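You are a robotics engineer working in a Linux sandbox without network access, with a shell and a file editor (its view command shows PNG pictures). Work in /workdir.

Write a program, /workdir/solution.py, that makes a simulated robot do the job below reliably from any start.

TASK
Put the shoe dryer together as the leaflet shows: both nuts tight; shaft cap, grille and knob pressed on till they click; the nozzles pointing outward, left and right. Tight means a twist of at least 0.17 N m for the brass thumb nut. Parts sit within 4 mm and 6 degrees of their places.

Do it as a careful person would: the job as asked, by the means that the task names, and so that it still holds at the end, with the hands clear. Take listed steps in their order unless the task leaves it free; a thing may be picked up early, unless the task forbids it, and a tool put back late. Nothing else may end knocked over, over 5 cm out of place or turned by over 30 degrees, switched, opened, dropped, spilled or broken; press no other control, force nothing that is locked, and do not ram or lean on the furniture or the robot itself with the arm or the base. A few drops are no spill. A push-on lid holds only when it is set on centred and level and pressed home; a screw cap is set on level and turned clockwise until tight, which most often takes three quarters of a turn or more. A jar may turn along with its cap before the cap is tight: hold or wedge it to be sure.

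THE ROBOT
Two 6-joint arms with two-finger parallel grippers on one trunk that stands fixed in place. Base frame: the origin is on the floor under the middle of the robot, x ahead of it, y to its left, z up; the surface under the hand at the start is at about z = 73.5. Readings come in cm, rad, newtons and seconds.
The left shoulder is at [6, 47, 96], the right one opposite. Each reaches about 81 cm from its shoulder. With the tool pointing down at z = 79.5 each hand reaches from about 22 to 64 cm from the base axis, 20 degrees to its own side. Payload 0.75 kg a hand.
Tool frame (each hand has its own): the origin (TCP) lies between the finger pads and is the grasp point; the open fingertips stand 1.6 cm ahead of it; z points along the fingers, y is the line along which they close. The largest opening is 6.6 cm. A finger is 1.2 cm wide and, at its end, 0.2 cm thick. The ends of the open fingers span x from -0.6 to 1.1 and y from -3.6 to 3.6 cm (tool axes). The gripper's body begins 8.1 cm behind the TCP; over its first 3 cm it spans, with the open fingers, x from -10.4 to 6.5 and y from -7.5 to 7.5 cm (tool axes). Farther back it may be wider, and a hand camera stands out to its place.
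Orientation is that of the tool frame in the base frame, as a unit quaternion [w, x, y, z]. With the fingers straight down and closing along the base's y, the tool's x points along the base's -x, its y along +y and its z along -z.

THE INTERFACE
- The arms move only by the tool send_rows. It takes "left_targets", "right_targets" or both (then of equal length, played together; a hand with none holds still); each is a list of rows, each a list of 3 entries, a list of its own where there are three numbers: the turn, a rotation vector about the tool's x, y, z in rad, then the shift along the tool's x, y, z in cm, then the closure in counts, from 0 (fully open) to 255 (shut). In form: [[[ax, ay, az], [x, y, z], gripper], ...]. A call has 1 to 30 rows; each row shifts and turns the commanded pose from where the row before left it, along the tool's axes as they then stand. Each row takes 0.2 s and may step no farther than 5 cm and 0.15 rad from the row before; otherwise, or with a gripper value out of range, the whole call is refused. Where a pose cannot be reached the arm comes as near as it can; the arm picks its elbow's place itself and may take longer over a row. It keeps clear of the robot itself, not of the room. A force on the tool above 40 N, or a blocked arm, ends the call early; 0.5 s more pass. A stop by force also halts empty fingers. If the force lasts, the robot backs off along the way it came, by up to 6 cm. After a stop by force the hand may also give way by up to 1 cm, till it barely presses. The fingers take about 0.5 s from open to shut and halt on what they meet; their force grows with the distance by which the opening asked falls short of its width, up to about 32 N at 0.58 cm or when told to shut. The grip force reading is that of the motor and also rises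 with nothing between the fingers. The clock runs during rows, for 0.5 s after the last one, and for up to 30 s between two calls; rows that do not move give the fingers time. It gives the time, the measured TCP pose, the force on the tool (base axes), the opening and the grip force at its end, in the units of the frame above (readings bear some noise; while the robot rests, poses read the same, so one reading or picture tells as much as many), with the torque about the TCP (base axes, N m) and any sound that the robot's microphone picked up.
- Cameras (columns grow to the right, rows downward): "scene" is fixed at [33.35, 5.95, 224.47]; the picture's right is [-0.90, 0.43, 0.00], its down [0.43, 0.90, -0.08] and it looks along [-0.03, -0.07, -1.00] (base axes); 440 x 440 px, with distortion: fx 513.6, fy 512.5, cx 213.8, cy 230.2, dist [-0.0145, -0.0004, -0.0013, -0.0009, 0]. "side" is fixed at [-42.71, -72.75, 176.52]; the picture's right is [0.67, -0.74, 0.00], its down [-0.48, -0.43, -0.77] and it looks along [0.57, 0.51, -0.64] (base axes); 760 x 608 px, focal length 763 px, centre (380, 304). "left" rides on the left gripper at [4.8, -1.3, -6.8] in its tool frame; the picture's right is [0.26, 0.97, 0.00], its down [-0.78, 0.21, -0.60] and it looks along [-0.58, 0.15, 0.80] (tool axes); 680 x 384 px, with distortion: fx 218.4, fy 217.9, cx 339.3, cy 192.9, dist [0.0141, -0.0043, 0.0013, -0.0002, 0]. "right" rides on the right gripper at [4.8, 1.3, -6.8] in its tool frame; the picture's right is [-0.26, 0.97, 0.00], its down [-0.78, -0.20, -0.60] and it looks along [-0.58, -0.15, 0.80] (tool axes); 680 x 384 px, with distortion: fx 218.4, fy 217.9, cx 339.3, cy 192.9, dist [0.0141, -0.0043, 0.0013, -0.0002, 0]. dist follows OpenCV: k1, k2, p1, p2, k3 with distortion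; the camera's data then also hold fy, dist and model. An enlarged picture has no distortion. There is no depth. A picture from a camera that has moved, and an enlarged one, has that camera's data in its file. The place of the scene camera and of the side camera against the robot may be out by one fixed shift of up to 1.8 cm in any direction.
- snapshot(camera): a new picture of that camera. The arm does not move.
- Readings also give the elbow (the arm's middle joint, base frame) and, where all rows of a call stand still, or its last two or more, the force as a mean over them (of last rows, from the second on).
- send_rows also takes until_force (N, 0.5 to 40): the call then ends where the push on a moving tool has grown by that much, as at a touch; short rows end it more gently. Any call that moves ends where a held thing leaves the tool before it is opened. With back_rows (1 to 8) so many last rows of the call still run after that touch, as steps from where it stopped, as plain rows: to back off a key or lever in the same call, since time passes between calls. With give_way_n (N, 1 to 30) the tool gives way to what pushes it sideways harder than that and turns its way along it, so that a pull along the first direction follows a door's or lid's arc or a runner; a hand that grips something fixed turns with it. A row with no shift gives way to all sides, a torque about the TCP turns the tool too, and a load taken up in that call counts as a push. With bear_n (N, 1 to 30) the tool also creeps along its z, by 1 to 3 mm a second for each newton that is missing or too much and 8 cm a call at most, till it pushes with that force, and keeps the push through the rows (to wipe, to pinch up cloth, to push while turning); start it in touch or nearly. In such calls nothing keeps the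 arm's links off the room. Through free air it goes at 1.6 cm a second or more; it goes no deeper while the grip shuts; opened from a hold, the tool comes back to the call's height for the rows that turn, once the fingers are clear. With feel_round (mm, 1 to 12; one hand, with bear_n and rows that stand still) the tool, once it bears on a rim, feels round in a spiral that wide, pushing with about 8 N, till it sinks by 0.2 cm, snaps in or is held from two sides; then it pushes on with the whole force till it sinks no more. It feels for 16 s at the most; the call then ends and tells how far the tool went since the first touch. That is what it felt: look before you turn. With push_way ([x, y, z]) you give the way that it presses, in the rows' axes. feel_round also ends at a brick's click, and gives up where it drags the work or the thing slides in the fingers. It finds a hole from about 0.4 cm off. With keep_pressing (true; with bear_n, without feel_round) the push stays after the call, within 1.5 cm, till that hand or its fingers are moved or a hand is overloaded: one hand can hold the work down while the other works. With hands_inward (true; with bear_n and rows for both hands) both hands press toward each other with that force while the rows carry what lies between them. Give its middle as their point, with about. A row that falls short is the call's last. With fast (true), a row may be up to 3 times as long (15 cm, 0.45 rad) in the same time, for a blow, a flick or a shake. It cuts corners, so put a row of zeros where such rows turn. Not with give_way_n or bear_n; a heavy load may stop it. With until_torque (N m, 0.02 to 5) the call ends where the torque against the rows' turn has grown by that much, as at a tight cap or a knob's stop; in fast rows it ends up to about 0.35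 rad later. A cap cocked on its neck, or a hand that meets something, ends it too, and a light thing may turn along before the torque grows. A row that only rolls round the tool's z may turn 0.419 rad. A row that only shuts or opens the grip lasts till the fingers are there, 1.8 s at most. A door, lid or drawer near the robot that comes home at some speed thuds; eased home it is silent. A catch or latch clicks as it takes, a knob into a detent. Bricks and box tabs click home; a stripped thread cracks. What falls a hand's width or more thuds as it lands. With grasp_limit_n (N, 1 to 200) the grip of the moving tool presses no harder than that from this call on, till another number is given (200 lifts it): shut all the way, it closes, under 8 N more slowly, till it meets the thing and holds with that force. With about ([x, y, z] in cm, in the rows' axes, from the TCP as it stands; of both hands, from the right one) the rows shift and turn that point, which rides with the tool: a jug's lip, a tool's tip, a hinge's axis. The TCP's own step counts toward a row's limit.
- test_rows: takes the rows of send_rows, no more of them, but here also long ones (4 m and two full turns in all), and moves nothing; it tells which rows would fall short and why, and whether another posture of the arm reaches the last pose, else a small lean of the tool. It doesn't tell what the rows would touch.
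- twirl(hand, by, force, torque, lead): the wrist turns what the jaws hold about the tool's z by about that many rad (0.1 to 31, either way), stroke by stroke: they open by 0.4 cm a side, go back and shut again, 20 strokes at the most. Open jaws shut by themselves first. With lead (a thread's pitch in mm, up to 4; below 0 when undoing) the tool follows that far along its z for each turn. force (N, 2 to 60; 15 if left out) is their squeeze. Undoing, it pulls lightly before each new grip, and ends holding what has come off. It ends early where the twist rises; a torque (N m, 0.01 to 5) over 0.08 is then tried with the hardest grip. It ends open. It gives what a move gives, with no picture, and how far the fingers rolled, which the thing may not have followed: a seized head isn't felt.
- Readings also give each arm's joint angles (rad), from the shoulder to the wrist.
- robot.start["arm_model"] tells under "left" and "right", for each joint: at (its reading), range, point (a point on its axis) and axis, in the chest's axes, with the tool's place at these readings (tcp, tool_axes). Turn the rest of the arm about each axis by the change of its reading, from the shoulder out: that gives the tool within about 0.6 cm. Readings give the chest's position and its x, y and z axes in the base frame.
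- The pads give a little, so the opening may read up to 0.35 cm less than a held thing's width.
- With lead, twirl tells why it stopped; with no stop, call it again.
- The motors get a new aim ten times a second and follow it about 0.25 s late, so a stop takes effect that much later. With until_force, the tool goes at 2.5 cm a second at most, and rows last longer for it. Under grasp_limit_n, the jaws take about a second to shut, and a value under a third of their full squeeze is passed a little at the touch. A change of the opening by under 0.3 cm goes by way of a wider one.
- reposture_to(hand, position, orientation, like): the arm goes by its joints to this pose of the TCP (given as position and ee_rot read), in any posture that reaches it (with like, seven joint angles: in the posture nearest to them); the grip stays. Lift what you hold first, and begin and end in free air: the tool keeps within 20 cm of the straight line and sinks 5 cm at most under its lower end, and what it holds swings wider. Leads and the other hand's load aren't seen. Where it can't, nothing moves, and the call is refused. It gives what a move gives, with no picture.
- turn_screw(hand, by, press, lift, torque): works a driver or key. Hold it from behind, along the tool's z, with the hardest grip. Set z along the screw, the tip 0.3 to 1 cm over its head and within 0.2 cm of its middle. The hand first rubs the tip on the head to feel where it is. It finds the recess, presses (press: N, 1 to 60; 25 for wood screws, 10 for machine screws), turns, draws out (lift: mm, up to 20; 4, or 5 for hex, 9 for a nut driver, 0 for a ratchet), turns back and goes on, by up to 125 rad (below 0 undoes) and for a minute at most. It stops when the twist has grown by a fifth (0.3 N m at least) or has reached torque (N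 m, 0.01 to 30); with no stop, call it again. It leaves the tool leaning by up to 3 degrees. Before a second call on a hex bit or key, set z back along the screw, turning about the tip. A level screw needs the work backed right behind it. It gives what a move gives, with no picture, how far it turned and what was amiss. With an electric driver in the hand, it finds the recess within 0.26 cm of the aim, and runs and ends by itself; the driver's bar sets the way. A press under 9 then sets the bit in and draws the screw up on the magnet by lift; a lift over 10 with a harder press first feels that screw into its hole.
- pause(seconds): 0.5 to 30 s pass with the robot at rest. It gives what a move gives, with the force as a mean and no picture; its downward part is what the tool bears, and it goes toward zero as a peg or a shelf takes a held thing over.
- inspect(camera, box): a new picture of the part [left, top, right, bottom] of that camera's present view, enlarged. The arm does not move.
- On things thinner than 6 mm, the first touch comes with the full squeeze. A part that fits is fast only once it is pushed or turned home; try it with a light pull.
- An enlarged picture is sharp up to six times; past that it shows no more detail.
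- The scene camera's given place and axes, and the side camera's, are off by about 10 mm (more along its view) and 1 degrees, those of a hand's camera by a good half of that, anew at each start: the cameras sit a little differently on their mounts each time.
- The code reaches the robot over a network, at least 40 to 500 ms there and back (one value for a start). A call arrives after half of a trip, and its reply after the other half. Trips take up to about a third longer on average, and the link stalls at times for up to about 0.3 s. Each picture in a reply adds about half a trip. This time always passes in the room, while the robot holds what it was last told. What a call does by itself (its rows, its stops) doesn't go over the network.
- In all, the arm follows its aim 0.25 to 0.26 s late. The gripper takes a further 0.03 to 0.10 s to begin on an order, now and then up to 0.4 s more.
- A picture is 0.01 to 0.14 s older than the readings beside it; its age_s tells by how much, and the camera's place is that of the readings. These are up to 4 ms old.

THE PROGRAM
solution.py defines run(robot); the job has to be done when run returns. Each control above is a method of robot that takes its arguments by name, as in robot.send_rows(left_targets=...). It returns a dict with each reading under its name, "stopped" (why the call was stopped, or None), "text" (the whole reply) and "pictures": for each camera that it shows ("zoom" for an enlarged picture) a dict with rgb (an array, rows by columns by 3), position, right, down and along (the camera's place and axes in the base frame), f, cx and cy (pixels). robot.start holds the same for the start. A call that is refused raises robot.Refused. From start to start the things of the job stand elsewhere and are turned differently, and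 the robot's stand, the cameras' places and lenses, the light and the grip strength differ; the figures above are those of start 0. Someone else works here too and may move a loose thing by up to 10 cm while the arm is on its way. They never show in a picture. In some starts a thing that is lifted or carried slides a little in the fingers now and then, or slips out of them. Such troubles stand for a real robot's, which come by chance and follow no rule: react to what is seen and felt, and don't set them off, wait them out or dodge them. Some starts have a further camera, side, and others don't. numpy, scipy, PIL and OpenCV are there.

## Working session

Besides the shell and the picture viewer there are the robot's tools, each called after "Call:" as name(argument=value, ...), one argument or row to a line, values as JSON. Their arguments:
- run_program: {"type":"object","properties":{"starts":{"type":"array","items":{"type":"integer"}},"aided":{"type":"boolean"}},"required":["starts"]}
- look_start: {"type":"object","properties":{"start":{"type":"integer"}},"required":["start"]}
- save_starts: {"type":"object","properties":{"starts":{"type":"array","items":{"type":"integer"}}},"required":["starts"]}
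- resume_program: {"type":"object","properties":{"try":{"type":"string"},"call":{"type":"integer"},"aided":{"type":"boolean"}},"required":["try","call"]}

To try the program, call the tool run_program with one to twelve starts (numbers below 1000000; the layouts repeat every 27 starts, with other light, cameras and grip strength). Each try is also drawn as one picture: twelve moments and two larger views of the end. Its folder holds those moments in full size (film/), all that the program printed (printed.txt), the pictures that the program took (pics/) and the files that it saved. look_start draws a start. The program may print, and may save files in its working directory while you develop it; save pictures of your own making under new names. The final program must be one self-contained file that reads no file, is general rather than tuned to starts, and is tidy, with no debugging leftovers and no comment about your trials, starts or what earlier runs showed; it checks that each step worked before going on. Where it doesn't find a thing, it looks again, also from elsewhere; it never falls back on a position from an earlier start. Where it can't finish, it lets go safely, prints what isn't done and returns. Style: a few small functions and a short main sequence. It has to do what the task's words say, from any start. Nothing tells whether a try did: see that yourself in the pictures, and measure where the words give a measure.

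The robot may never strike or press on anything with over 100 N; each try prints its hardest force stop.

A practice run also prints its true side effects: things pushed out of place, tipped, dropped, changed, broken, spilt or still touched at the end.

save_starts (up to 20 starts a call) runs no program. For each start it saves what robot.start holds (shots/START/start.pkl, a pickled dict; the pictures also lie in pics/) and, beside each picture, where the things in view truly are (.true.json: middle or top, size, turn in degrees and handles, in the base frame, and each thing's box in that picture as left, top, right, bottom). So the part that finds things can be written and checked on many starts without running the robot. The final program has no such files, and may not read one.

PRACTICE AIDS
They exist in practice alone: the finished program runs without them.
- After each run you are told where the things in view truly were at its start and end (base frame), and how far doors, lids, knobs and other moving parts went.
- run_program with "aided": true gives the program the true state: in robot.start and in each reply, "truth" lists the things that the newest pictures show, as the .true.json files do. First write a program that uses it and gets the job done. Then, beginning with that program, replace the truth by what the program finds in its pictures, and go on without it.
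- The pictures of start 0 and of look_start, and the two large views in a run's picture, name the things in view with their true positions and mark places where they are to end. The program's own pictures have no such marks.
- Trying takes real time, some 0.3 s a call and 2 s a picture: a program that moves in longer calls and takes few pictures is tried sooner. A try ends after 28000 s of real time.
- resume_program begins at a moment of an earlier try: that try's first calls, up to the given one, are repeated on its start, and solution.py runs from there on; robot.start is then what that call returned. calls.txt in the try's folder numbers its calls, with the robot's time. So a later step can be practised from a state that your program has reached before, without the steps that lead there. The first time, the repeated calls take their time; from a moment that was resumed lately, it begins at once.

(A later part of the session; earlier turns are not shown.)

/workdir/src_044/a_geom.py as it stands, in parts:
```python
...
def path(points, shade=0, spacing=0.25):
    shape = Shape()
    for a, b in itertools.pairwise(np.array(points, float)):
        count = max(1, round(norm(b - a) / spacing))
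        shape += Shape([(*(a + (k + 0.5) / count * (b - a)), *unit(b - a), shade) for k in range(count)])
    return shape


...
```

View /workdir/runs/044_start2010/film.png

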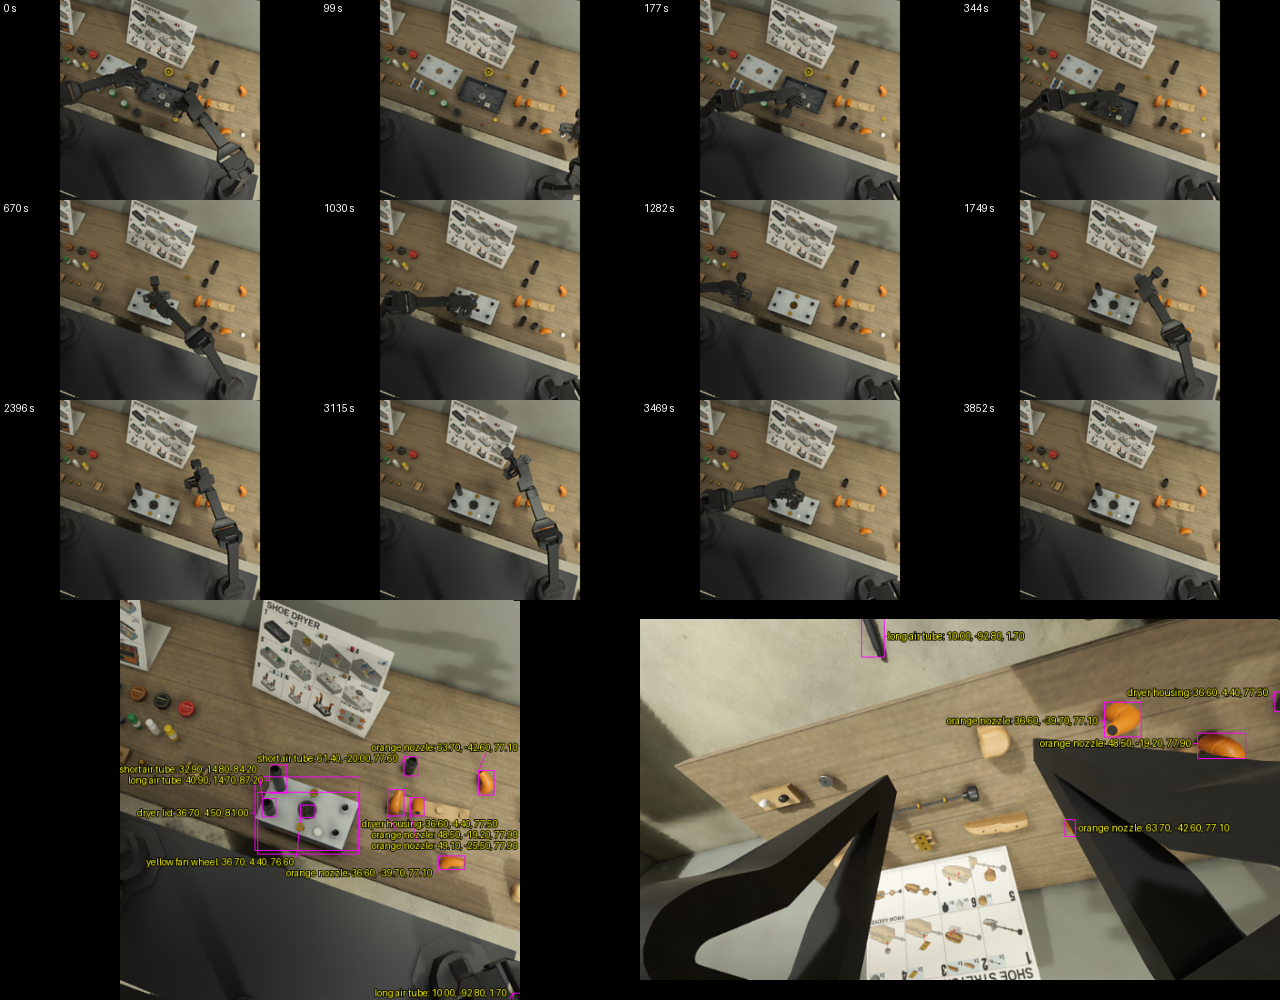

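```bash
cd /workdir && ls runs/044_start2010/film runs/044_start2010/pics | head -40; ls runs/044_start2010/pics | wc -l; head -5 runs/044_start2010/calls.txt | cut -c1-300; awk 'NR>=900 && NR<=1150' runs/044_start2010/calls.txt | cut -c1-110 | awk 'NR%3==0' | head -100
```

```text
runs/044_start2010/film:
00_0s.png
01_99s.png
02_177s.png
03_344s.png
04_670s.png
05_1030s.png
06_1282s.png
07_1749s.png
08_2396s.png
09_3115s.png
10_3469s.png
11_3852s.png

runs/044_start2010/pics:
000_left.json
000_left.png
000_right.json
000_right.png
000_scene.json
000_scene.png
000_side.json
000_side.png
007_zoom.json
007_zoom.png
008_zoom.json
008_zoom.png
009_zoom.json
009_zoom.png
010_zoom.json
010_zoom.png
011_zoom.json
011_zoom.png
012_zoom.json
012_zoom.png
013_zoom.json
013_zoom.png
014_zoom.json
014_zoom.png
015_zoom.json
1460
1 1.3 s send_rows
2 7.4 s send_rows
3 8.7 s send_rows
4 15.1 s send_rows
5 15.3 s inspect
902 1447.7 s send_rows
905 1450.5 s send_rows
908 1453.3 s send_rows
911 1456.1 s send_rows
914 1458.3 s send_rows
917 1461.8 s inspect
920 1471.6 s send_rows
923 1473.1 s inspect
926 1478.2 s send_rows
929 1481.3 s inspect
932 1488.7 s inspect
935 1491.7 s send_rows
938 1494.5 s send_rows
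941 1497.3 s send_rows
944 1500.0 s send_rows
947 1502.8 s send_rows
950 1505.6 s send_rows
953 1508.3 s send_rows
956 1511.1 s send_rows
959 1513.9 s send_rows
962 1516.7 s send_rows
965 1519.5 s send_rows
968 1521.8 s send_rows
971 1525.3 s inspect
974 1534.8 s send_rows
977 1535.7 s inspect
980 1536.7 s inspect
983 1537.7 s inspect
986 1550.4 s inspect
989 1567.7 s send_rows
992 1573.1 s inspect
995 1582.3 s send_rows
998 1586.3 s inspect
1001 1599.2 s send_rows
1004 1608.8 s send_rows
1007 1613.3 s inspect
1010 1621.7 s send_rows
1013 1632.2 s send_rows
1016 1643.9 s send_rows
1019 1649.3 s inspect
1022 1657.0 s send_rows
1025 1661.1 s inspect
1028 1674.2 s send_rows
1031 1677.5 s inspect
1034 1684.6 s send_rows
1037 1688.4 s inspect
1040 1689.4 s inspect
1043 1690.4 s inspect
1046 1695.5 s inspect
1049 1696.4 s inspect
1052 1697.4 s inspect
1055 1709.6 s send_rows
1058 1720.8 s send_rows
1061 1728.9 s inspect
1064 1739.9 s send_rows
1067 1745.1 s inspect
1070 1755.6 s send_rows
1073 1759.2 s inspect
1076 1773.1 s inspect
1079 1782.3 s send_rows
1082 1786.9 s inspect
1085 1795.5 s send_rows
1088 1806.5 s send_rows
1091 1818.2 s send_rows
1094 1823.6 s inspect
1097 1831.7 s send_rows
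1100 1836.1 s inspect
1103 1849.0 s send_rows
1106 1853.5 s inspect
1109 1863.7 s send_rows
1112 1868.6 s inspect
1115 1883.0 s send_rows
1118 1883.8 s inspect
1121 1884.8 s inspect
1124 1885.8 s inspect
1127 1891.0 s inspect
1130 1892.0 s inspect
1133 1892.9 s inspect
1136 1906.1 s inspect
1139 1922.9 s send_rows
1142 1928.5 s inspect
1145 1937.8 s send_rows
1148 1941.8 s inspect
```

```bash
cd /workdir && cat src/k_job.py && sed -n 1,260p src/j_hands.py
```

```text
# ---------------------------------------------------------------- the job

def carry_out(cell, move):
    if move.cost == np.inf:
        raise Trouble("there is no way to get at the part")
    print("MOVE", move.thing.kind, move.side, bool(move.slot), round(move.cost, 1), move.pick[:3, 3], move.pick[:3, 2], move.goal[:3, 3])  #dbg
    arm = cell.use(move.side)
    if move.slot and move.slot.kind == "lid":
        cell.travel(arm, raised(move.goal @ inv(move.thing.T) @ move.pick, 5))
        cell.keep_sight(arm)
    if not reach_for(cell, arm, move.thing, move.pick):
        return
    pick(cell, arm, move.thing)
    if move.slot:
        mount(cell, arm, move.slot)
    else:
        put_down(cell, arm, move.goal)


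def free_hands(cell):
    """Set down whatever is held."""
    for arm in cell.arms.values():
        if arm.load:
            put_down(cell, arm, cell.bench.parking(arm.load, arm.chain, arm.held))
        elif arm.width < 1.5:
            arm.grip(1.8)


def look_for_lost(cell, thing, slot):
    """Look from close by for a thing that was lost: in its slot, on the housing and, if it is small, on the table."""
    bench, place, slot, thing.slot = cell.bench, thing.middle(), thing.slot or slot, None
    bench.things = [other for other in bench.things if other is not thing]
    bench.strays.add(thing.kind)
    high = thing.T[2, 3] > TABLE + 0.3
    over = high and box_gaps(bench.housing.T, place[None, :2])[0] < 2
    if over and slot and slot.kind == thing.kind:
        thing.T = goal_for(cell, slot, thing.T)
        if confirm(cell, cell.peer(thing.middle(), np.array([6, 9, 13]) + thing.shape.radius), thing, slot):
            return bench.things.append(thing)
    if thing.kind == "lid":
        cell.find_lid()
    elif over or high and thing.kind in SMALL:
        level = FEET + (DECK if bench.fitted(SLOTS["lid"][0]) else 0.55)
        arm = cell.peer(np.r_[place[:2], TABLE + level * over], (14, 18, 24))
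        if not (over and cell.scan(arm, thing.kind, (bench.housing.middle(), 15), level)) and thing.kind in SMALL:
            cell.scan(arm, thing.kind, (place, 15))


def recover(cell, lost, slot, afresh):
    """After trouble: empty the hands, and find out where everything is."""
    free_hands(cell)
    if any(thing.slot for thing in lost):
        cell.follow_housing(cell.overview())
    while lost:
        look_for_lost(cell, lost.pop(), slot)
    cell.take_stock(afresh)


def persist(cell, step, done, slot=None):
    """Repeat a step till it is done."""
    troubles, lost, shaken = 0, [], False
    for _ in range(30):
        try:
            if shaken:
                recover(cell, lost, slot, troubles % 3 == 0)
            if done():
                return
            shaken = False
            cell.bench.furnish()
            step()
        except Trouble as trouble:
            print("Trouble:", trouble)
            troubles, shaken = troubles + 1, True
            lost += [trouble.lost] if trouble.lost else []
            cell.bench.failed += [cell.arms[cell.busy].tool()] if cell.busy else []
            if troubles > 11:
                raise
    raise Trouble("the parts keep being in each other's way")


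def round_up(cell, kinds):
    """Search for the parts of these kinds whose places are not known."""
    for kind in kinds:
        with contextlib.suppress(Trouble):
            while cell.bench.missing(kind):
                cell.search(kind)


def bring_in_reach(cell):
    """Clear a way and slide the housing to where the arms can do every step."""
    bench = cell.bench
    round_up(cell, GRIPS)
    site = bench.best_site()
    bench.reserved = bench.swept(site)
    print("SITE", bench.housing.T[:3, 3], site[:3, 3])  #dbg

    def step():
        round_up(cell, bench.strays)
        way = [thing for thing in bench.loose() if bench.in_path(site, carry(thing.T, thing.shape.corners))]
        carry_out(cell, cheapest(bench.aside(thing, []) for thing in way)) if way else tug(cell, site)

    persist(cell, step, lambda: norm((bench.housing.T - site)[:2, 3]) < 1.5)
    bench.reserved = []


def is_done(bench, slot):
    thing = bench.fitted(slot)
    return thing is not None and (thing.fast or slot.kind not in SNAPPING + ("nut",))


def fill(cell, slot):
    """Get a slot's part in and fast, after seeing to any of an earlier step that has come loose."""
    earlier = itertools.takewhile(lambda slots: all(other is not slot for other in slots), SLOTS.values())
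    earlier = list(itertools.chain(*earlier))

    def step():
        for other in earlier:
            if not is_done(cell.bench, other):
                return fill(cell, other)
        if cell.bench.fitted(slot):
            return (tighten if slot.kind == "nut" else push_home)(cell, cell.bench.fitted(slot))
        if not cell.bench.loose(slot.kind):
            cell.take_stock()
        if not cell.bench.loose(slot.kind):
            cell.search(slot.kind)
        move = cell.bench.next_move(slot)
        for doubtful in cell.bench.loose(slot.kind) if move.cost == np.inf else []:
            expect(cell, cell.peer(doubtful.middle(), (14, 20, 28)), doubtful, 2.0)
        carry_out(cell, move)
        if move.slot is not slot:
            move.thing.slot = None

    persist(cell, step, lambda: is_done(cell.bench, slot), slot)
    print("== done", slot.kind, "call", cell.robot.n, "cpu", round(time.process_time()), "wall", round(time.time() - T0))  #dbg


def review(cell):
    """See from above that no nozzle has been brushed since it was put on; look closer at any that seems so."""
    bench, view = cell.bench, cell.overview()
    housing = cell.fit_housing(view, bench.housing.T, 0, ON_TABLE).T
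    for slot in SLOTS["nozzle"]:
        nozzle, T = bench.fitted(slot), housing @ slot.place
        view.blockers = [hull for thing in bench.things if thing is not nozzle for hull in thing.hulls()]
        fit = locate(nozzle.shape, [view], T, doubt((1, 1, 0.1), (1, 1, 15)), 1.0)
        print("  REVIEW", round(fit.score, 2), offset(fit.T, T) * np.r_[1, 1, 1, [1 / DEG] * 3])  #dbg
        if fit.score < 0.25 or abs(offset(fit.T, T)[5]) > 4 * DEG:
            look_for_lost(cell, nozzle, slot)
            fill(cell, slot)


def stand_down(cell):
    """Leave the hands empty and clear, as far as that can be done."""
    for step in (free_hands, free_hands, lambda cell: cell.use(None)):
        try:
            step(cell)
        except (Trouble, ValueError, cell.robot.Refused) as trouble:
            print("Trouble:", trouble)


def run(robot):
    cell = Cell(robot)
    try:
        cell.start()
        save(cell, "survey")  #dbg
        bring_in_reach(cell)
        for slots in SLOTS.values():
            for slot in cell.bench.in_order(slots):
                fill(cell, slot)
        review(cell)
    except (Trouble, ValueError, robot.Refused) as trouble:
        import traceback; traceback.print_exc(file=sys.stdout)  #dbg
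        print("Stopped:", trouble)
    stand_down(cell)
    undone = [slot.kind for slot in ALL_SLOTS if not is_done(cell.bench, slot)]
    print("Not done: " + ", ".join(undone) if undone else "The shoe dryer is put together.")


# ---------------------------------------------------------------- picking up and putting on

TIGHT_TWIST = 0.2
TOUCHES = {"nozzle": 1, "filter": 3, "grille": 3}
AIMING = {"nozzle": (0.3, 0.3), "lid": (0.2, 0.2)}  # how far off a seat may be seen, and from how far it takes its part
ATTEMPTS = {"nozzle": 10, "lid": 5}
THREAD_ANGLE = 39.0


def unspun(kind, T, like):
    """A round thing's pose T, turned about its axis to be nearest to another."""
    return pose(T[:3, 3], between(like[:3, 2], T[:3, 2]) @ like[:3, :3]) if kind in ROUND else T


def hover_over(thing, tool):
    """The tool drawn back till its fingertips are clear of the thing."""
    return backed(tool, 3.6 - carry(inv(tool) @ thing.T, thing.shape.corners)[:, 2].min())


def belief(view, thing, fit):
    """How well a fit is borne out; a nozzle must also show its colour."""
    points = carry(fit.T, thing.shape.body)
    red, _, blue = view.sample(view.rgb, view.pixels(points)[None])[0].T + 5.0
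    orange = (red > 2.1 * blue)[view.free(points)]
    share = orange.mean() if thing.kind == "nozzle" and len(orange) > 5 else 1
    return fit.score * (fit.count >= 40) * min(1, share / 0.75)


def other_ways(bench, thing, T):
    """Poses that a thing seen poorly at T may have instead: a nozzle turned, a small part
    toppled, a tube cocked on its spigot."""
    if thing.kind in SMALL and not thing.slot:
        foot = carry(thing.T, thing.shape.corners)[:, 2].min() - TABLE
        ways = [np.eye(4)] + [flat(0, 0, 0, a * DEG) @ tipped(down) for down in FALLEN[thing.kind] for a in range(0, 360, 30)]
        return [resting(thing.kind, pose(carry(T, thing.shape.middle)) @ S @ pose(-thing.shape.middle), foot) for S in ways]
    if thing.kind == "nozzle" and T[2, 2] > 0.9:
        return [T @ flat(0, 0, 0, a * DEG) for a in range(20, 360, 20)]
    leans = [about_z(a * DEG)[0] * lean * DEG for lean in (10, 20) for a in range(0, 360, 45)]
    cocked = [nudged(thing.T, np.r_[0, 0, 0, lean], carry(thing.T, SPIGOT * UP)) for lean in leans]
    return cocked if "tube" in thing.kind and bench.on_housing(thing) else []


def read_face(view, nut, on_table):
    """See whether a level nut shows its round bore or its square hub, and turn its pose over
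    to agree; tell whether it shows either."""
    over = pose((0, 0, 2.22), DOWNWARD)
    upright = nut.T if nut.T[2, 2] > 0 else nut.T @ over
    bore = refine(MARKS["bore"], [view], upright, upright, doubt(0.05, 0.1), (4, 3, 2)).score
    hub = max(refine(MARKS["hub"], [view], T, T, doubt(0.05, (1, 1, 6)), (4, 3, 2)).score
              for a in range(0, 90, 10) for T in [upright @ over @ flat(0, 0, 0, a * DEG)])
    print("  face", round(bore, 2), round(hub, 2), round(nut.T[2, 2], 2))  #dbg
    if (hub - bore) * nut.T[2, 2] > 0.06:
        nut.T, sight = nut.T @ over, view.eye - nut.middle()
        nut.T = shifted(nut.T, on_table * sight * (resting("nut", nut.T) - nut.T)[2, 3] / sight[2])
    return max(bore, hub) > 0.12


def track(cell, arm, thing, reach, tilt=None, guesses=()):
    """Measure a resting thing's pose from close by; tell whether it was seen."""
    view = cell.screened(arm.look(thing.middle(), thing.shape.radius + reach), thing)
    tilt = tilt or (8 if thing.kind == "nozzle" else 0.7 if thing.T[2, 2] > 0.9 else 2)
    unsure, nearer = doubt((2, 2, 0.3), (tilt, tilt, 15)), unit(view.eye - thing.middle())
    fits = [locate(thing.shape, [view], T, unsure, 0.4) for T in guesses]
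    for depth in 0, 0.7, -0.7:
        fits.append(locate(thing.shape, [view], shifted(thing.T, depth * nearer), unsure, reach))
        if fits[-1].score > 0.55:
            break
    fit = max(fits, key=lambda fit: belief(view, thing, fit) + 0.04 * (fit in fits[:len(guesses)]))
    if belief(view, thing, fit) < 0.6:
        others = [locate(thing.shape, [view], T, unsure, 0.8, 1) for T in other_ways(cell.bench, thing, fit.T)]
        fit = max([fit] + others, key=lambda f: belief(view, thing, f) + 0.08 * (f is fit))
    print("  track", thing.kind, round(belief(view, thing, fit), 2), fit.count, round(fit.score, 2), offset(fit.T, thing.T)[:3], offset(fit.T, thing.T)[3:] / DEG)  #dbg
    show(view, (thing.shape, fit.T))  #dbg
    if belief(view, thing, fit) < 0.37:
        return False
    thing.T = unspun(thing.kind, fit.T, thing.T)
    if thing.kind == "nut" and not thing.slot and abs(thing.T[2, 2]) > 0.9:
        return read_face(view, thing, not cell.bench.on_housing(thing))
    return True


def expect(cell, arm, thing, reach, tilt=None):
    """Track a thing that has to be there."""
    if not track(cell, arm, thing, reach, tilt):
        cell.bench.ghosts.append(thing)
        raise Trouble(f"the {thing.kind} is not where it was", thing)


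def swung(arm, angles):
    """The load's poses after turning about the pads by these angles."""
    tool = arm.tool()
    return [nudged(arm.load.T, np.r_[0, 0, 0, a * DEG * tool[:3, 1]], carry(tool, PADS)) for a in angles]


def likeliest(fit, rivals, margin, toll):
    """A fit, unless a rival beats it by a margin and a toll for each radian between them."""
    return max([fit] + rivals, key=lambda f: f.score * min(1, f.count / (0.8 * fit.count + 1)) + margin * (f is fit)
               - toll * norm(offset(f.T, fit.T)[3:]))


def fit_load(arm, view, reach):
    """The load's pose in a view. A filter is seen edge-on, where the score hardly shows that it has turned."""
    thing, shape, axes = arm.load, arm.load.shape, arm.tool()[:3, :3]
    slips, swings = (0, -5, 5, -10, 10, -16, 16, -23, 23, -30, 30), range(40, 330, 12) if thing.kind in TOP_HEAVY else ()
    if thing.kind == "filter":
        fit = locate(shape, [view], thing.T, doubt((0.2, 0.08, 0.1), 1, axes))
        rivals = [locate(shape, [view], T, doubt((0.35, 0.1, 0.35), (1.5, 5, 1.5), axes)) for T in swung(arm, slips)]
        fit, good = likeliest(fit, rivals, 0.1, 0.2), 0.36
    else:
        fit, good = locate(shape, [view], thing.T, doubt((0.4, 0.15, 0.3), (2, 3, 3), axes), reach), max(0.5, 0.85 * arm.match)
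    for least, angles in (good, slips), (0.41, swings):
        if fit.score < least:
            rivals = [locate(shape, [view], T, doubt((1, 0.2, 1), 5, axes), 1.5, 1) for T in swung(arm, angles)]
            fit = likeliest(fit, rivals, 0.08, 0.5 * (thing.kind in SMALL))
    return fit


def check_hold(cell, arm, view=None, reach=0.6):
    """Measure how the load sits in the fingers; tell by what angle it has turned in them."""
    thing, before = arm.load, arm.load.T
    view = cell.screened(copy.copy(view or arm.look(thing.middle(), thing.shape.radius + 0.6)), thing)
    fit = fit_load(arm, view, reach)
    print("  hold", round(fit.score, 2), fit.count, arm.width, offset(inv(arm.tool()) @ fit.T, arm.held) * np.r_[1, 1, 1, [1 / DEG] * 3])  #dbg
    show(view, (thing.shape, fit.T))  #dbg
    if fit.score > 0.3:
        thing.T = unspun(thing.kind, fit.T, before)
        arm.held, arm.match = inv(arm.tool()) @ thing.T, fit.score
    angle = norm(offset(thing.T, before)[3:])
    if angle > 22 * DEG:
        raise Trouble(f"the {thing.kind} has swung round in the fingers")
    return angle


def roomy_opening(cell, thing, tool, slacks):
    """The widest of these openings for which there is room round a thing."""
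    terrain, tool = cell.bench.terrain(thing), raised(tool, 0.4)
    widths = [opening(thing.kind, slack) for slack in slacks]
    return max((w for w in widths if terrain.clearance(carry(tool, hand_points(w))) >= 0.4), default=opening(thing.kind))


def gripping(cell, thing, grip):
    """The tool's pose for a grip; on a nozzle, with the fingertips well clear of what it rests on."""
    tool, low = thing.T @ grip, max(TABLE - 0.2, carry(thing.T, thing.shape.corners)[:, 2].min())
    floor = low + (0.9 if cell.bench.on_housing(thing) else 0.5) if thing.kind == "nozzle" else 0
    return raised(tool, max(0, floor - carry(tool, hand_points(opening(thing.kind))[:12])[:, 2].min()))


def reach_for(cell, arm, thing, tool):
    """Bring the open fingers round a thing, watching it on the way; tell whether the grip still suits it."""
    grip, tilt = inv(thing.T) @ tool, 5 if cell.bench.aloft(thing) and not thing.slot else None
    arm.closure = closure_for(roomy_opening(cell, thing, tool, (1.1, 1.45, 1.8)))
    cell.travel(arm, raised(hover_over(thing, tool), 1))
    for look, reach in enumerate((2.0, 1.0, 0.6, 0.6)):
        before = thing.middle()
        expect(cell, arm, thing, reach, tilt)
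        if norm(offset(thing.T @ grip, tool)[3:]) > 25 * DEG:
            return False
        tool = gripping(cell, thing, grip)
        arm.glide(hover_over(thing, tool))
        if look and norm(thing.middle() - before) < 0.3:
            break
    arm.glide(backed(tool, 1.4), 1.0, until_force=12)
    if arm.ease(tool, 8) > (1.0 if thing.kind in TOP_HEAVY + ("pot",) else 0.6):
        arm.glide(hover_over(thing, arm.tool()), 1.0)
        raise Trouble(f"the fingers do not get round the {thing.kind}")
    print("  at pick", offset(arm.tool(), tool)[:3])  #dbg
    return True


def pick(cell, arm, thing):
    arm.load, arm.held, arm.match, thing.source = thing, inv(arm.tool()) @ thing.T, 0.7, thing.T
    arm.grip(0)
    arm.follow(cell.rising(arm, arm.tool(), 4))
    arm.snapped, arm.balks = False, 0
    check_hold(cell, arm)


def tool_for(cell, arm, goal):
    """The tool's pose that brings the load to the goal, in the handiest of its like turns."""
    kind = arm.load.kind
    turns = range(0, 360, 6) if kind in ROUND else [0, 180] if kind == "filter" else [0]
    tools = np.array([goal @ flat(0, 0, 0, a * DEG) @ inv(arm.held) for a in turns])
    for terrain, lift in ((cell.bench.terrain(arm.load), 0), (cell.bench.terrain(arm.load), 0.8), (None, 0.8)):
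        cost = efforts(arm.chain, raised(tools, lift), terrain, opening(kind))
        if cost.min() < np.inf:
            return tools[cost.argmin()]
    return tools[norm(arm.chain.wrist(tools), axis=1).argmin()]


def goal_for(cell, slot, like):
    """The slot's pose, in the one of its equal turns that is nearest to another pose."""
    goals = [cell.bench.housing.T @ slot.place @ flat(0, 0, 0, a) for a in (0, math.pi * (slot.kind == "filter"))]
    return unspun(slot.kind, min(goals, key=lambda T: norm(T - like)), like)


def tube_under(cell, slot):
    """The tube that a nozzle's slot lies on."""
    return next(cell.bench.fitted(tube) for tube in SLOTS["tube"] if norm((tube.place - slot.place)[:2, 3]) < 1)


def sight_seat(cell, arm, slot):
    """The slot's pose and the load's, measured in one enlarged view. The lid hides its seat."""
    goal = goal_for(cell, slot, arm.load.T)
    rim = raised(goal, slot.rim - slot.place[2, 3])[:3, 3]
    view = arm.look((rim + arm.load.middle()) / 2, arm.load.shape.radius + 1.5 + norm(rim - arm.load.middle()) / 2)
    check_hold(cell, arm, view, 0.3)
    if slot.kind == "lid":
        return goal
    if slot.kind == "nozzle":
        base = tube_under(cell, slot)
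        shape, view, unsure, reach = base.shape, cell.screened(view, base), doubt((0.4, 0.4, 0.15), 0.7), 0.8
    else:
        base, (shape, view), unsure, reach = cell.bench.housing, cell.landmark(view), doubt((0.15, 0.15, 0.05), 0.2), 0.3
    fit = locate(shape, [view], base.T, unsure, reach)
    seen = unspun(base.kind, fit.T, base.T) @ inv(base.T) @ goal if fit.score > 0.3 else goal
    print("  seat", round(fit.score, 2), fit.count, offset(seen, goal)[:3], "load off", offset(arm.load.T, seen) * np.r_[1, 1, 1, [1 / DEG] * 3])  #dbg
    show(view, (shape, fit.T))  #dbg
    if fit.count > 150 and fit.score < 0.2 and slot.kind != "nozzle":
        raise Trouble(f"the seat of the {slot.kind} is not where it was")
    if fit.count > 100 and fit.score < 0.35 and slot.kind == "nozzle":
        raise Trouble(f"the {base.kind} is not on its spigot", base)
    return seen


def poise(cell, arm, slot, height):
    """Bring the load this high over its slot; tell the slot's pose as it is seen from there."""
    goal = sight_seat(cell, arm, slot)
    for _ in range(3):
        arm.glide(raised(goal, height) @ inv(arm.held), 0.7)
        goal = sight_seat(cell, arm, slot)
        if norm((goal - arm.load.T)[:2, 3]) < 0.7:
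            break
    return goal


class Hunch:
    """Where to try next for a seat, beside the place at which it was seen along a line of sight."""

    def __init__(self, sight, kind):
        steps = np.linspace(-0.8, 0.8, 41)
        self.spots, self.aim = np.stack(np.meshgrid(steps, steps), -1).reshape(-1, 2), np.zeros(2)
        error, self.capture = AIMING.get(kind, (0.09, 0.16))
        spread = error ** 2 * np.eye(2) + 0.25 ** 2 * np.outer(sight[:2], sight[:2])
        self.odds = (1 + (self.spots @ inv(spread) * self.spots).sum(1) / 4) ** -3

    def rule_out(self, spot):
        far = norm(self.spots - spot, axis=1) / self.capture
        self.odds *= 1 - 0.6 * np.exp(-far ** 2)
        self.aim = self.spots[np.argmax(self.odds * np.exp(-far / 3))]


def creep(arm, goal, lift, calm, hunch):
    """Lower the load in small steps, steering it over its seat and feeling round; tell whether it went in.
    A nozzle is not slid about, since its tube would rock along."""
    kind, touches, aim = arm.load.kind, 0, hunch.aim
    inside = -0.7 if kind in TOP_HEAVY else -0.4
    for step in range(45):
        miss, push = offset(goal, arm.load.T), arm.force[2] - calm
```

View /workdir/runs/044_start2018/film.png

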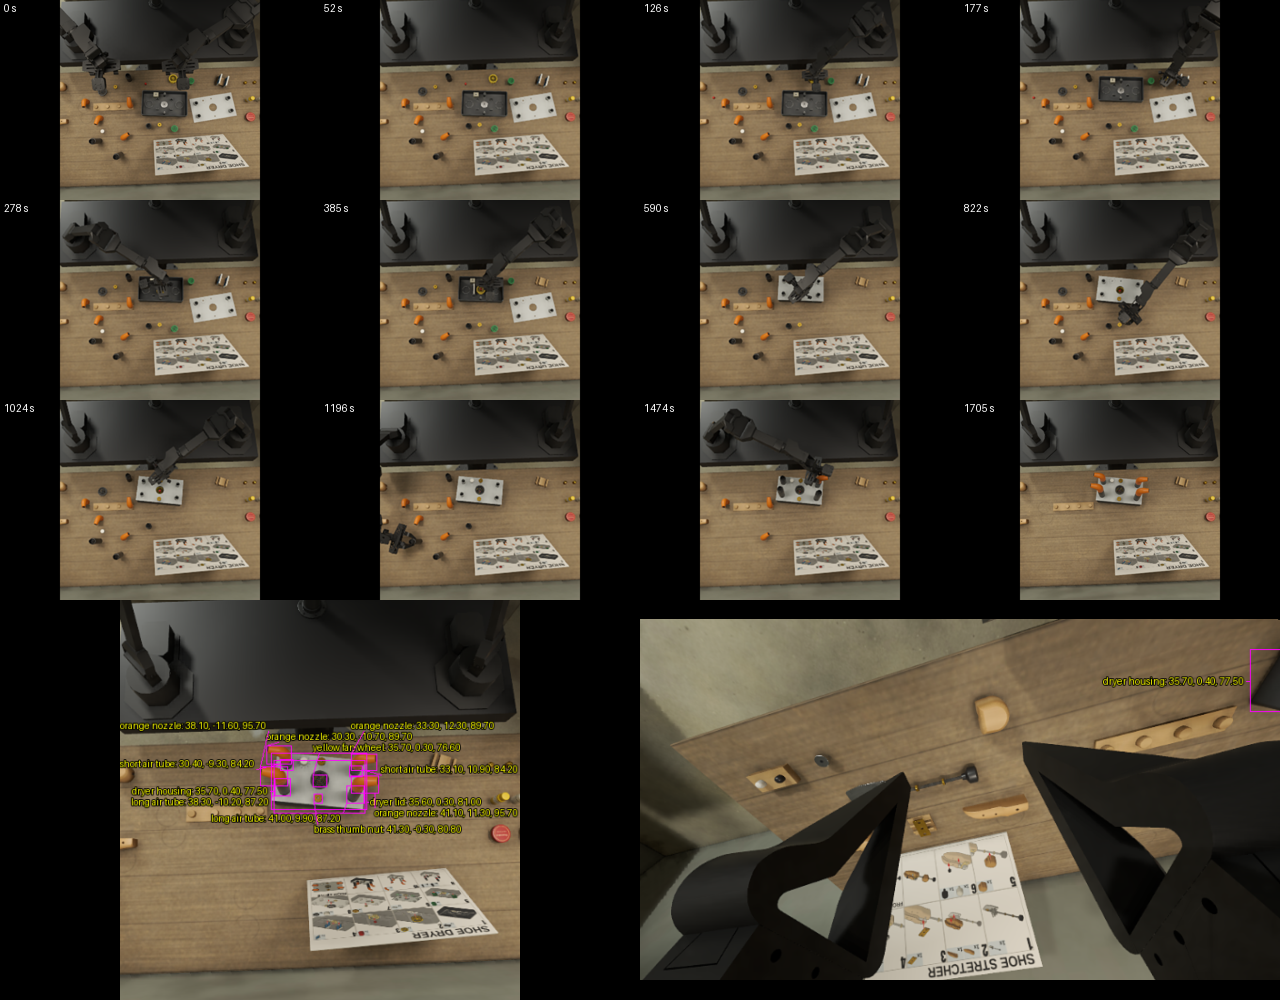

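```bash
cd /workdir && sed -n 968,1062p runs/044_start2010/calls.txt | cut -c1-120 | paste - - - ; python - <<'E'
import glob,os,cv2,numpy as np
fs=[f for f in glob.glob('runs/044_start2010/pics/*.png') if 968<=int(os.path.basename(f).split('_')[0])<=1062]
fs.sort(key=lambda f:int(os.path.basename(f).split('_')[0]))
print(len(fs))
tiles=[]
for f in fs[:56]:
    im=cv2.imread(f); s=190/max(im.shape[:2]); im=cv2.resize(im,None,fx=s,fy=s,interpolation=cv2.INTER_AREA)
    t=np.zeros((192,192,3),np.uint8); t[:im.shape[0],:im.shape[1]]=im
    cv2.putText(t,os.path.basename(f).split('_')[0],(2,16),0,0.55,(0,255,255),2); tiles.append(t)
while len(tiles)%8: tiles.append(np.zeros((192,192,3),np.uint8))
cv2.imwrite('/tmp/m2010.png',np.vstack([np.hstack(tiles[i:i+8]) for i in range(0,len(tiles),8)]))
E
```

```text
968 1521.8 s send_rows	969 1523.2 s send_rows	970 1525.1 s send_rows
971 1525.3 s inspect	972 1525.7 s inspect	973 1532.7 s send_rows
974 1534.8 s send_rows	975 1535.1 s inspect	976 1535.4 s inspect
977 1535.7 s inspect	978 1536.0 s inspect	979 1536.4 s inspect
980 1536.7 s inspect	981 1537.0 s inspect	982 1537.3 s inspect
983 1537.7 s inspect	984 1548.1 s send_rows	985 1550.2 s send_rows
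986 1550.4 s inspect	987 1559.6 s send_rows	988 1561.7 s send_rows
989 1567.7 s send_rows	990 1567.9 s inspect	991 1572.9 s send_rows
992 1573.1 s inspect	993 1577.8 s send_rows	994 1578.1 s inspect
995 1582.3 s send_rows	996 1582.5 s inspect	997 1586.1 s send_rows
998 1586.3 s inspect	999 1589.8 s send_rows	1000 1590.0 s inspect
1001 1599.2 s send_rows	1002 1603.6 s send_rows	1003 1603.8 s inspect
1004 1608.8 s send_rows	1005 1609.0 s inspect	1006 1613.1 s send_rows
1007 1613.3 s inspect	1008 1615.6 s send_rows	1009 1615.8 s inspect
1010 1621.7 s send_rows	1011 1621.9 s inspect	1012 1630.1 s send_rows
1013 1632.2 s send_rows	1014 1638.2 s send_rows	1015 1638.4 s inspect
1016 1643.9 s send_rows	1017 1644.1 s inspect	1018 1649.1 s send_rows
1019 1649.3 s inspect	1020 1653.3 s send_rows	1021 1653.5 s inspect
1022 1657.0 s send_rows	1023 1657.2 s inspect	1024 1660.9 s send_rows
1025 1661.1 s inspect	1026 1668.5 s send_rows	1027 1669.6 s send_rows
1028 1674.2 s send_rows	1029 1674.4 s inspect	1030 1677.3 s send_rows
1031 1677.5 s inspect	1032 1680.7 s send_rows	1033 1680.9 s inspect
1034 1684.6 s send_rows	1035 1684.8 s inspect	1036 1688.2 s send_rows
1037 1688.4 s inspect	1038 1688.8 s inspect	1039 1689.1 s inspect
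1040 1689.4 s inspect	1041 1689.7 s inspect	1042 1690.1 s inspect
1043 1690.4 s inspect	1044 1690.7 s inspect	1045 1691.0 s inspect
1046 1695.5 s inspect	1047 1695.8 s inspect	1048 1696.1 s inspect
1049 1696.4 s inspect	1050 1696.8 s inspect	1051 1697.1 s inspect
1052 1697.4 s inspect	1053 1697.7 s inspect	1054 1698.0 s inspect
1055 1709.6 s send_rows	1056 1711.6 s send_rows	1057 1711.8 s inspect
1058 1720.8 s send_rows	1059 1722.7 s send_rows	1060 1728.7 s send_rows
1061 1728.9 s inspect	1062 1734.5 s send_rows	
28
```

View /tmp/m2010.png

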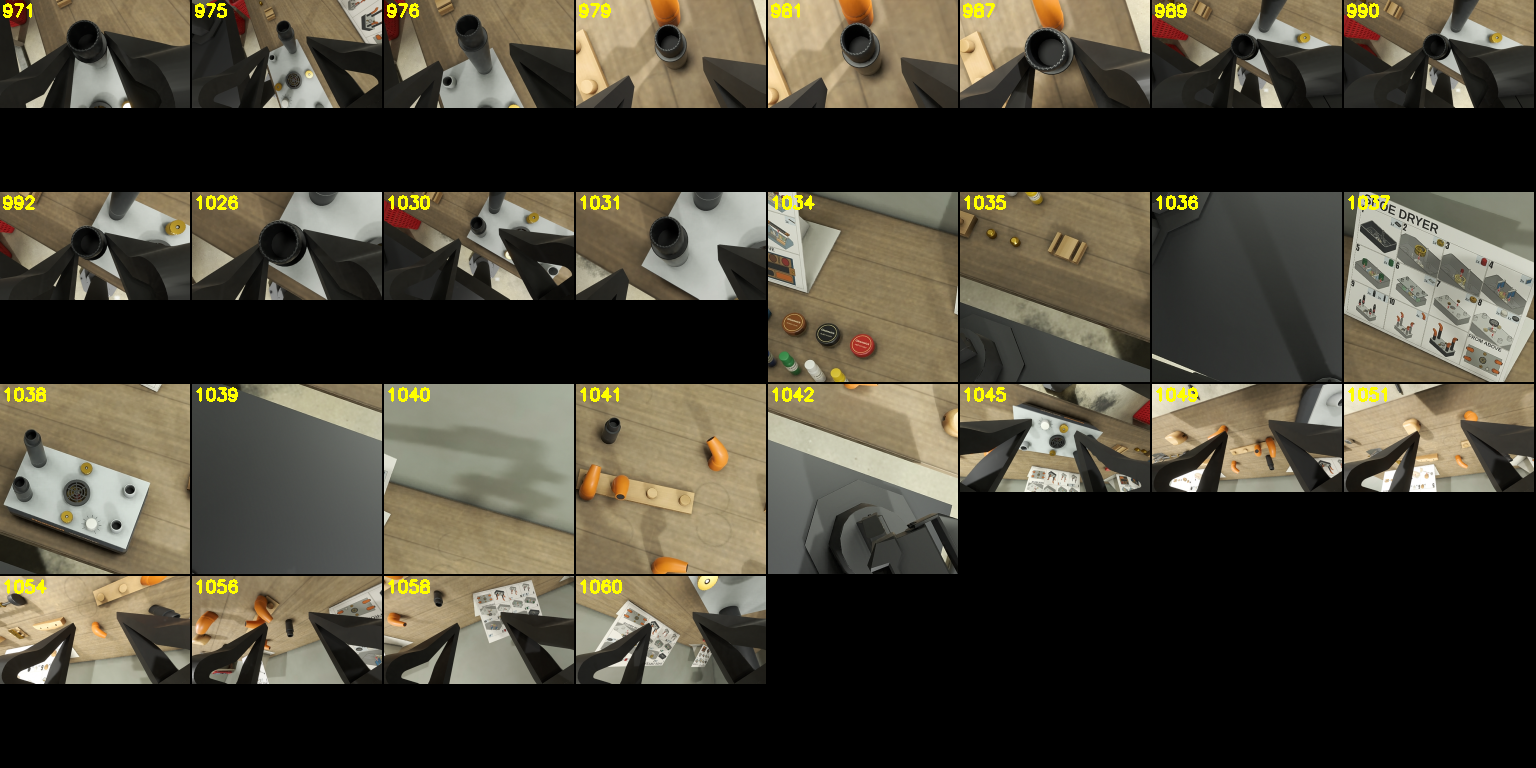

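```bash
cd /workdir && for d in runs/044_start*; do echo "== $d"; cat $d/printed.txt | uniq -c; done; python - <<'E'
import glob,cv2,numpy as np
tiles=[]
for d in sorted(glob.glob('runs/044_start*')):
    f=sorted(glob.glob(d+'/film/*.png'))[-1]
    im=cv2.resize(cv2.imread(f),(440,440)); cv2.putText(im,d[-4:],(4,22),0,0.8,(0,255,255),2); tiles.append(im)
cv2.imwrite('/tmp/ends.png',np.vstack([np.hstack(tiles[i:i+4]) for i in range(0,12,4)]))
E
```

```text
== runs/044_start2000
      1 Trouble: the nozzle has swung round in the fingers
      1 Trouble: the long tube has swung round in the fingers
      1 Trouble: the long tube did not stay where it was put
      1 Trouble: the long tube is not where it was
      1 Trouble: the long tube has swung round in the fingers
      1 Trouble: the long tube did not stay where it was put
      1 Trouble: the fingers do not get round the nozzle
      1 The shoe dryer is put together.
== runs/044_start2003
      1 Trouble: the nut is not where it was
      1 Trouble: the knob is not in the fingers
      1 Trouble: the nut is not in the fingers
      1 Trouble: the nozzle has swung round in the fingers
      1 The shoe dryer is put together.
== runs/044_start2004
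      1 The shoe dryer is put together.
== runs/044_start2005
      1 Trouble: the lid is not where it was
      1 Trouble: the nozzle does not go in
      1 The shoe dryer is put together.
== runs/044_start2006
      1 Trouble: the filter does not go in
      1 Trouble: something keeps the filter off the table
      1 The shoe dryer is put together.
== runs/044_start2008
      1 Trouble: the lid is not where it was
      1 The shoe dryer is put together.
== runs/044_start2009
      1 Trouble: the nut is not in the fingers
      1 The shoe dryer is put together.
== runs/044_start2010
      1 Trouble: the nut is not in the fingers
      1 Trouble: the grille is not where it was
      1 Trouble: the long tube is not in the fingers
      1 Trouble: the long tube is not where it was
     11 Trouble: no long tube is to be seen
      1 Stopped: no long tube is to be seen
      1 Not done: long tube, short tube, nozzle, nozzle, nozzle, nozzle
== runs/044_start2013
      1 The shoe dryer is put together.
== runs/044_start2015
      1 The shoe dryer is put together.
== runs/044_start2016
      1 Trouble: the nut is not where it was
      1 Trouble: the nozzle does not go in
      1 The shoe dryer is put together.
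== runs/044_start2018
      1 Trouble: the cap is not where it was
      1 The shoe dryer is put together.
```

View /tmp/ends.png

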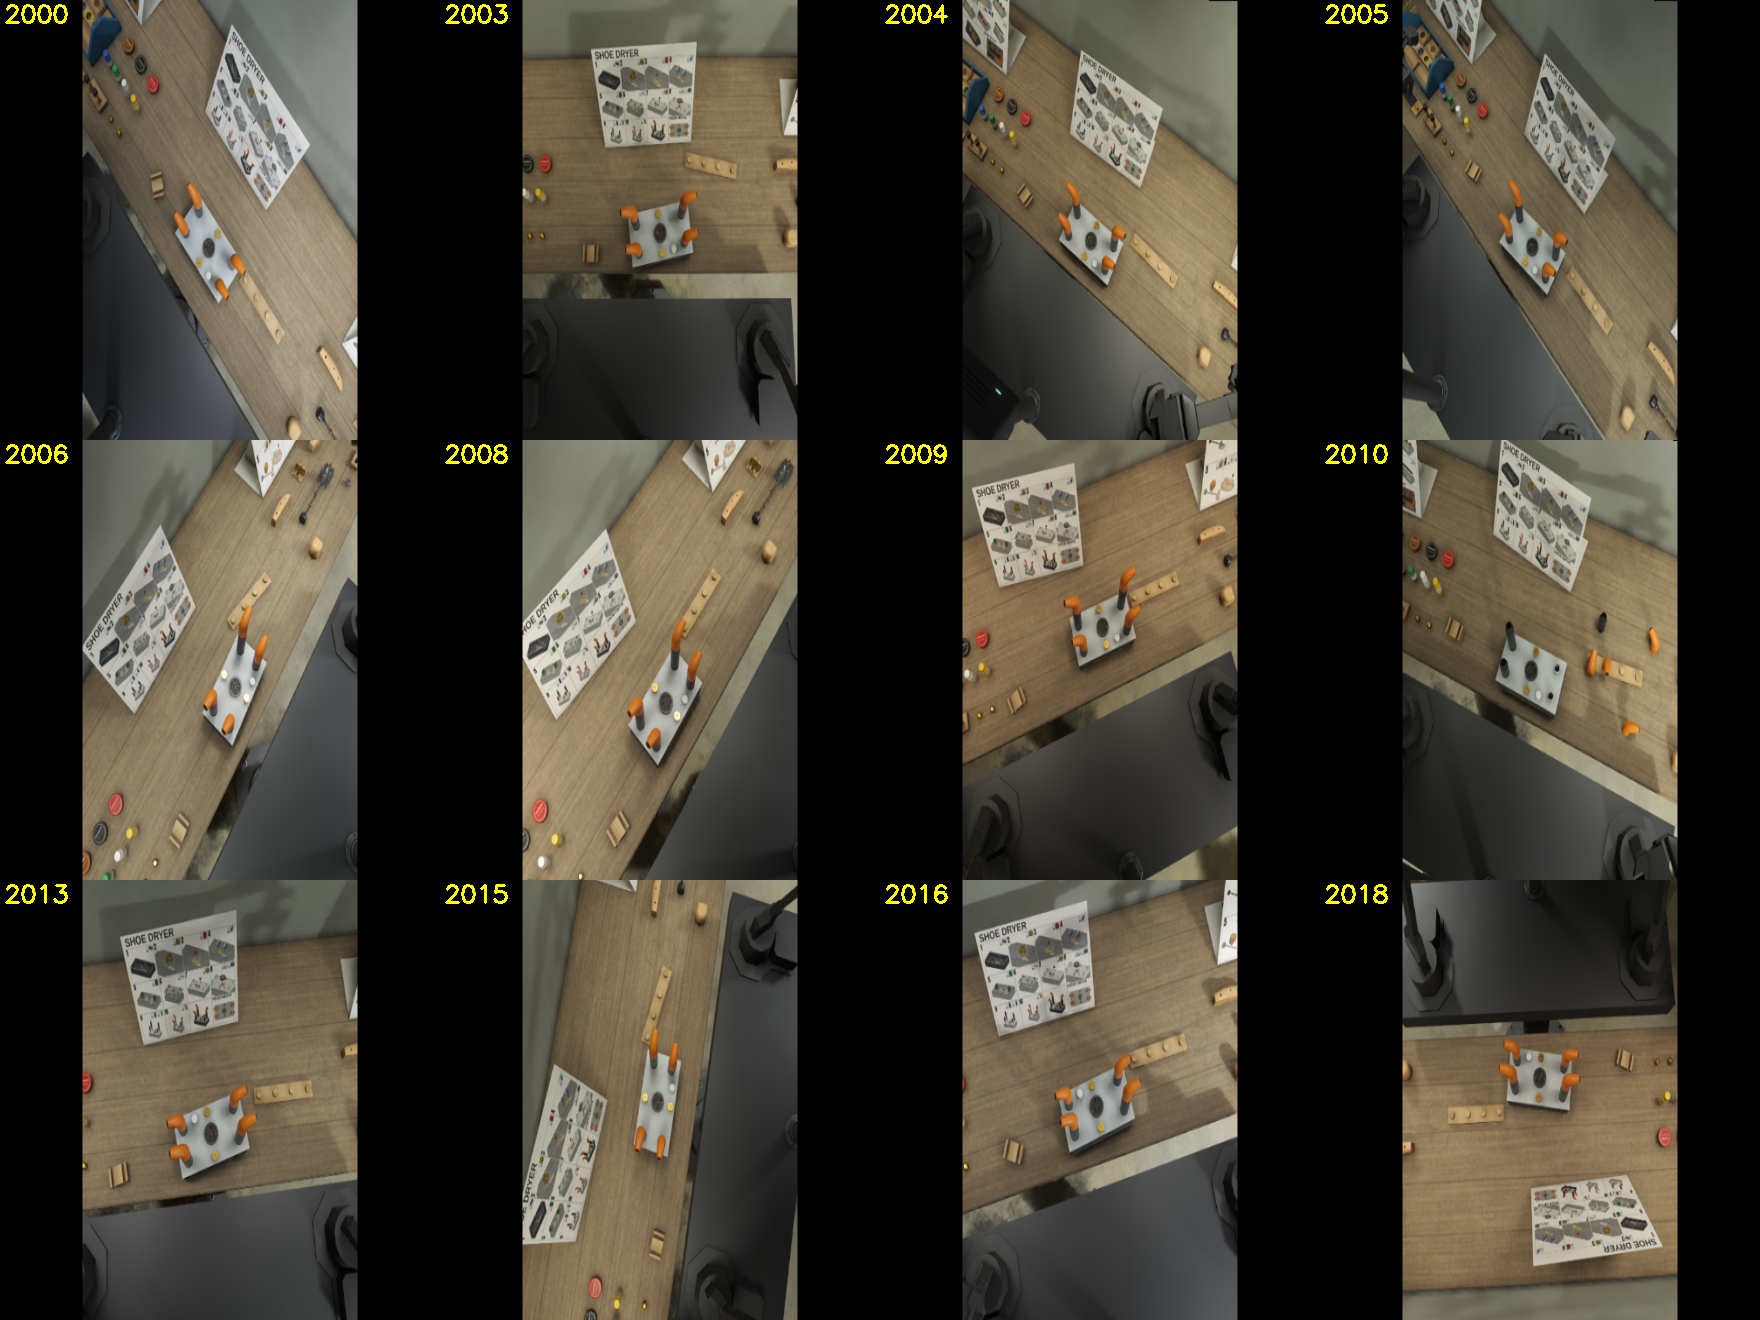

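```bash
cd /workdir && python - <<'E'
import glob,os,cv2,numpy as np
fs=[f for f in glob.glob('runs/044_start2010/pics/*.png') if 850<=int(os.path.basename(f).split('_')[0])<=975]
fs.sort(key=lambda f:int(os.path.basename(f).split('_')[0]))
print(len(fs))
tiles=[]
for f in fs[-48:]:
    im=cv2.imread(f); s=min(238/im.shape[1],178/im.shape[0]); im=cv2.resize(im,None,fx=s,fy=s,interpolation=cv2.INTER_AREA)
    t=np.zeros((180,240,3),np.uint8); t[:im.shape[0],:im.shape[1]]=im
    cv2.putText(t,os.path.basename(f).split('_')[0],(2,16),0,0.55,(0,255,255),2); tiles.append(t)
while len(tiles)%7: tiles.append(np.zeros((180,240,3),np.uint8))
cv2.imwrite('/tmp/m2010b.png',np.vstack([np.hstack(tiles[i:i+7]) for i in range(0,len(tiles),7)]))
E
```

```text
36
```

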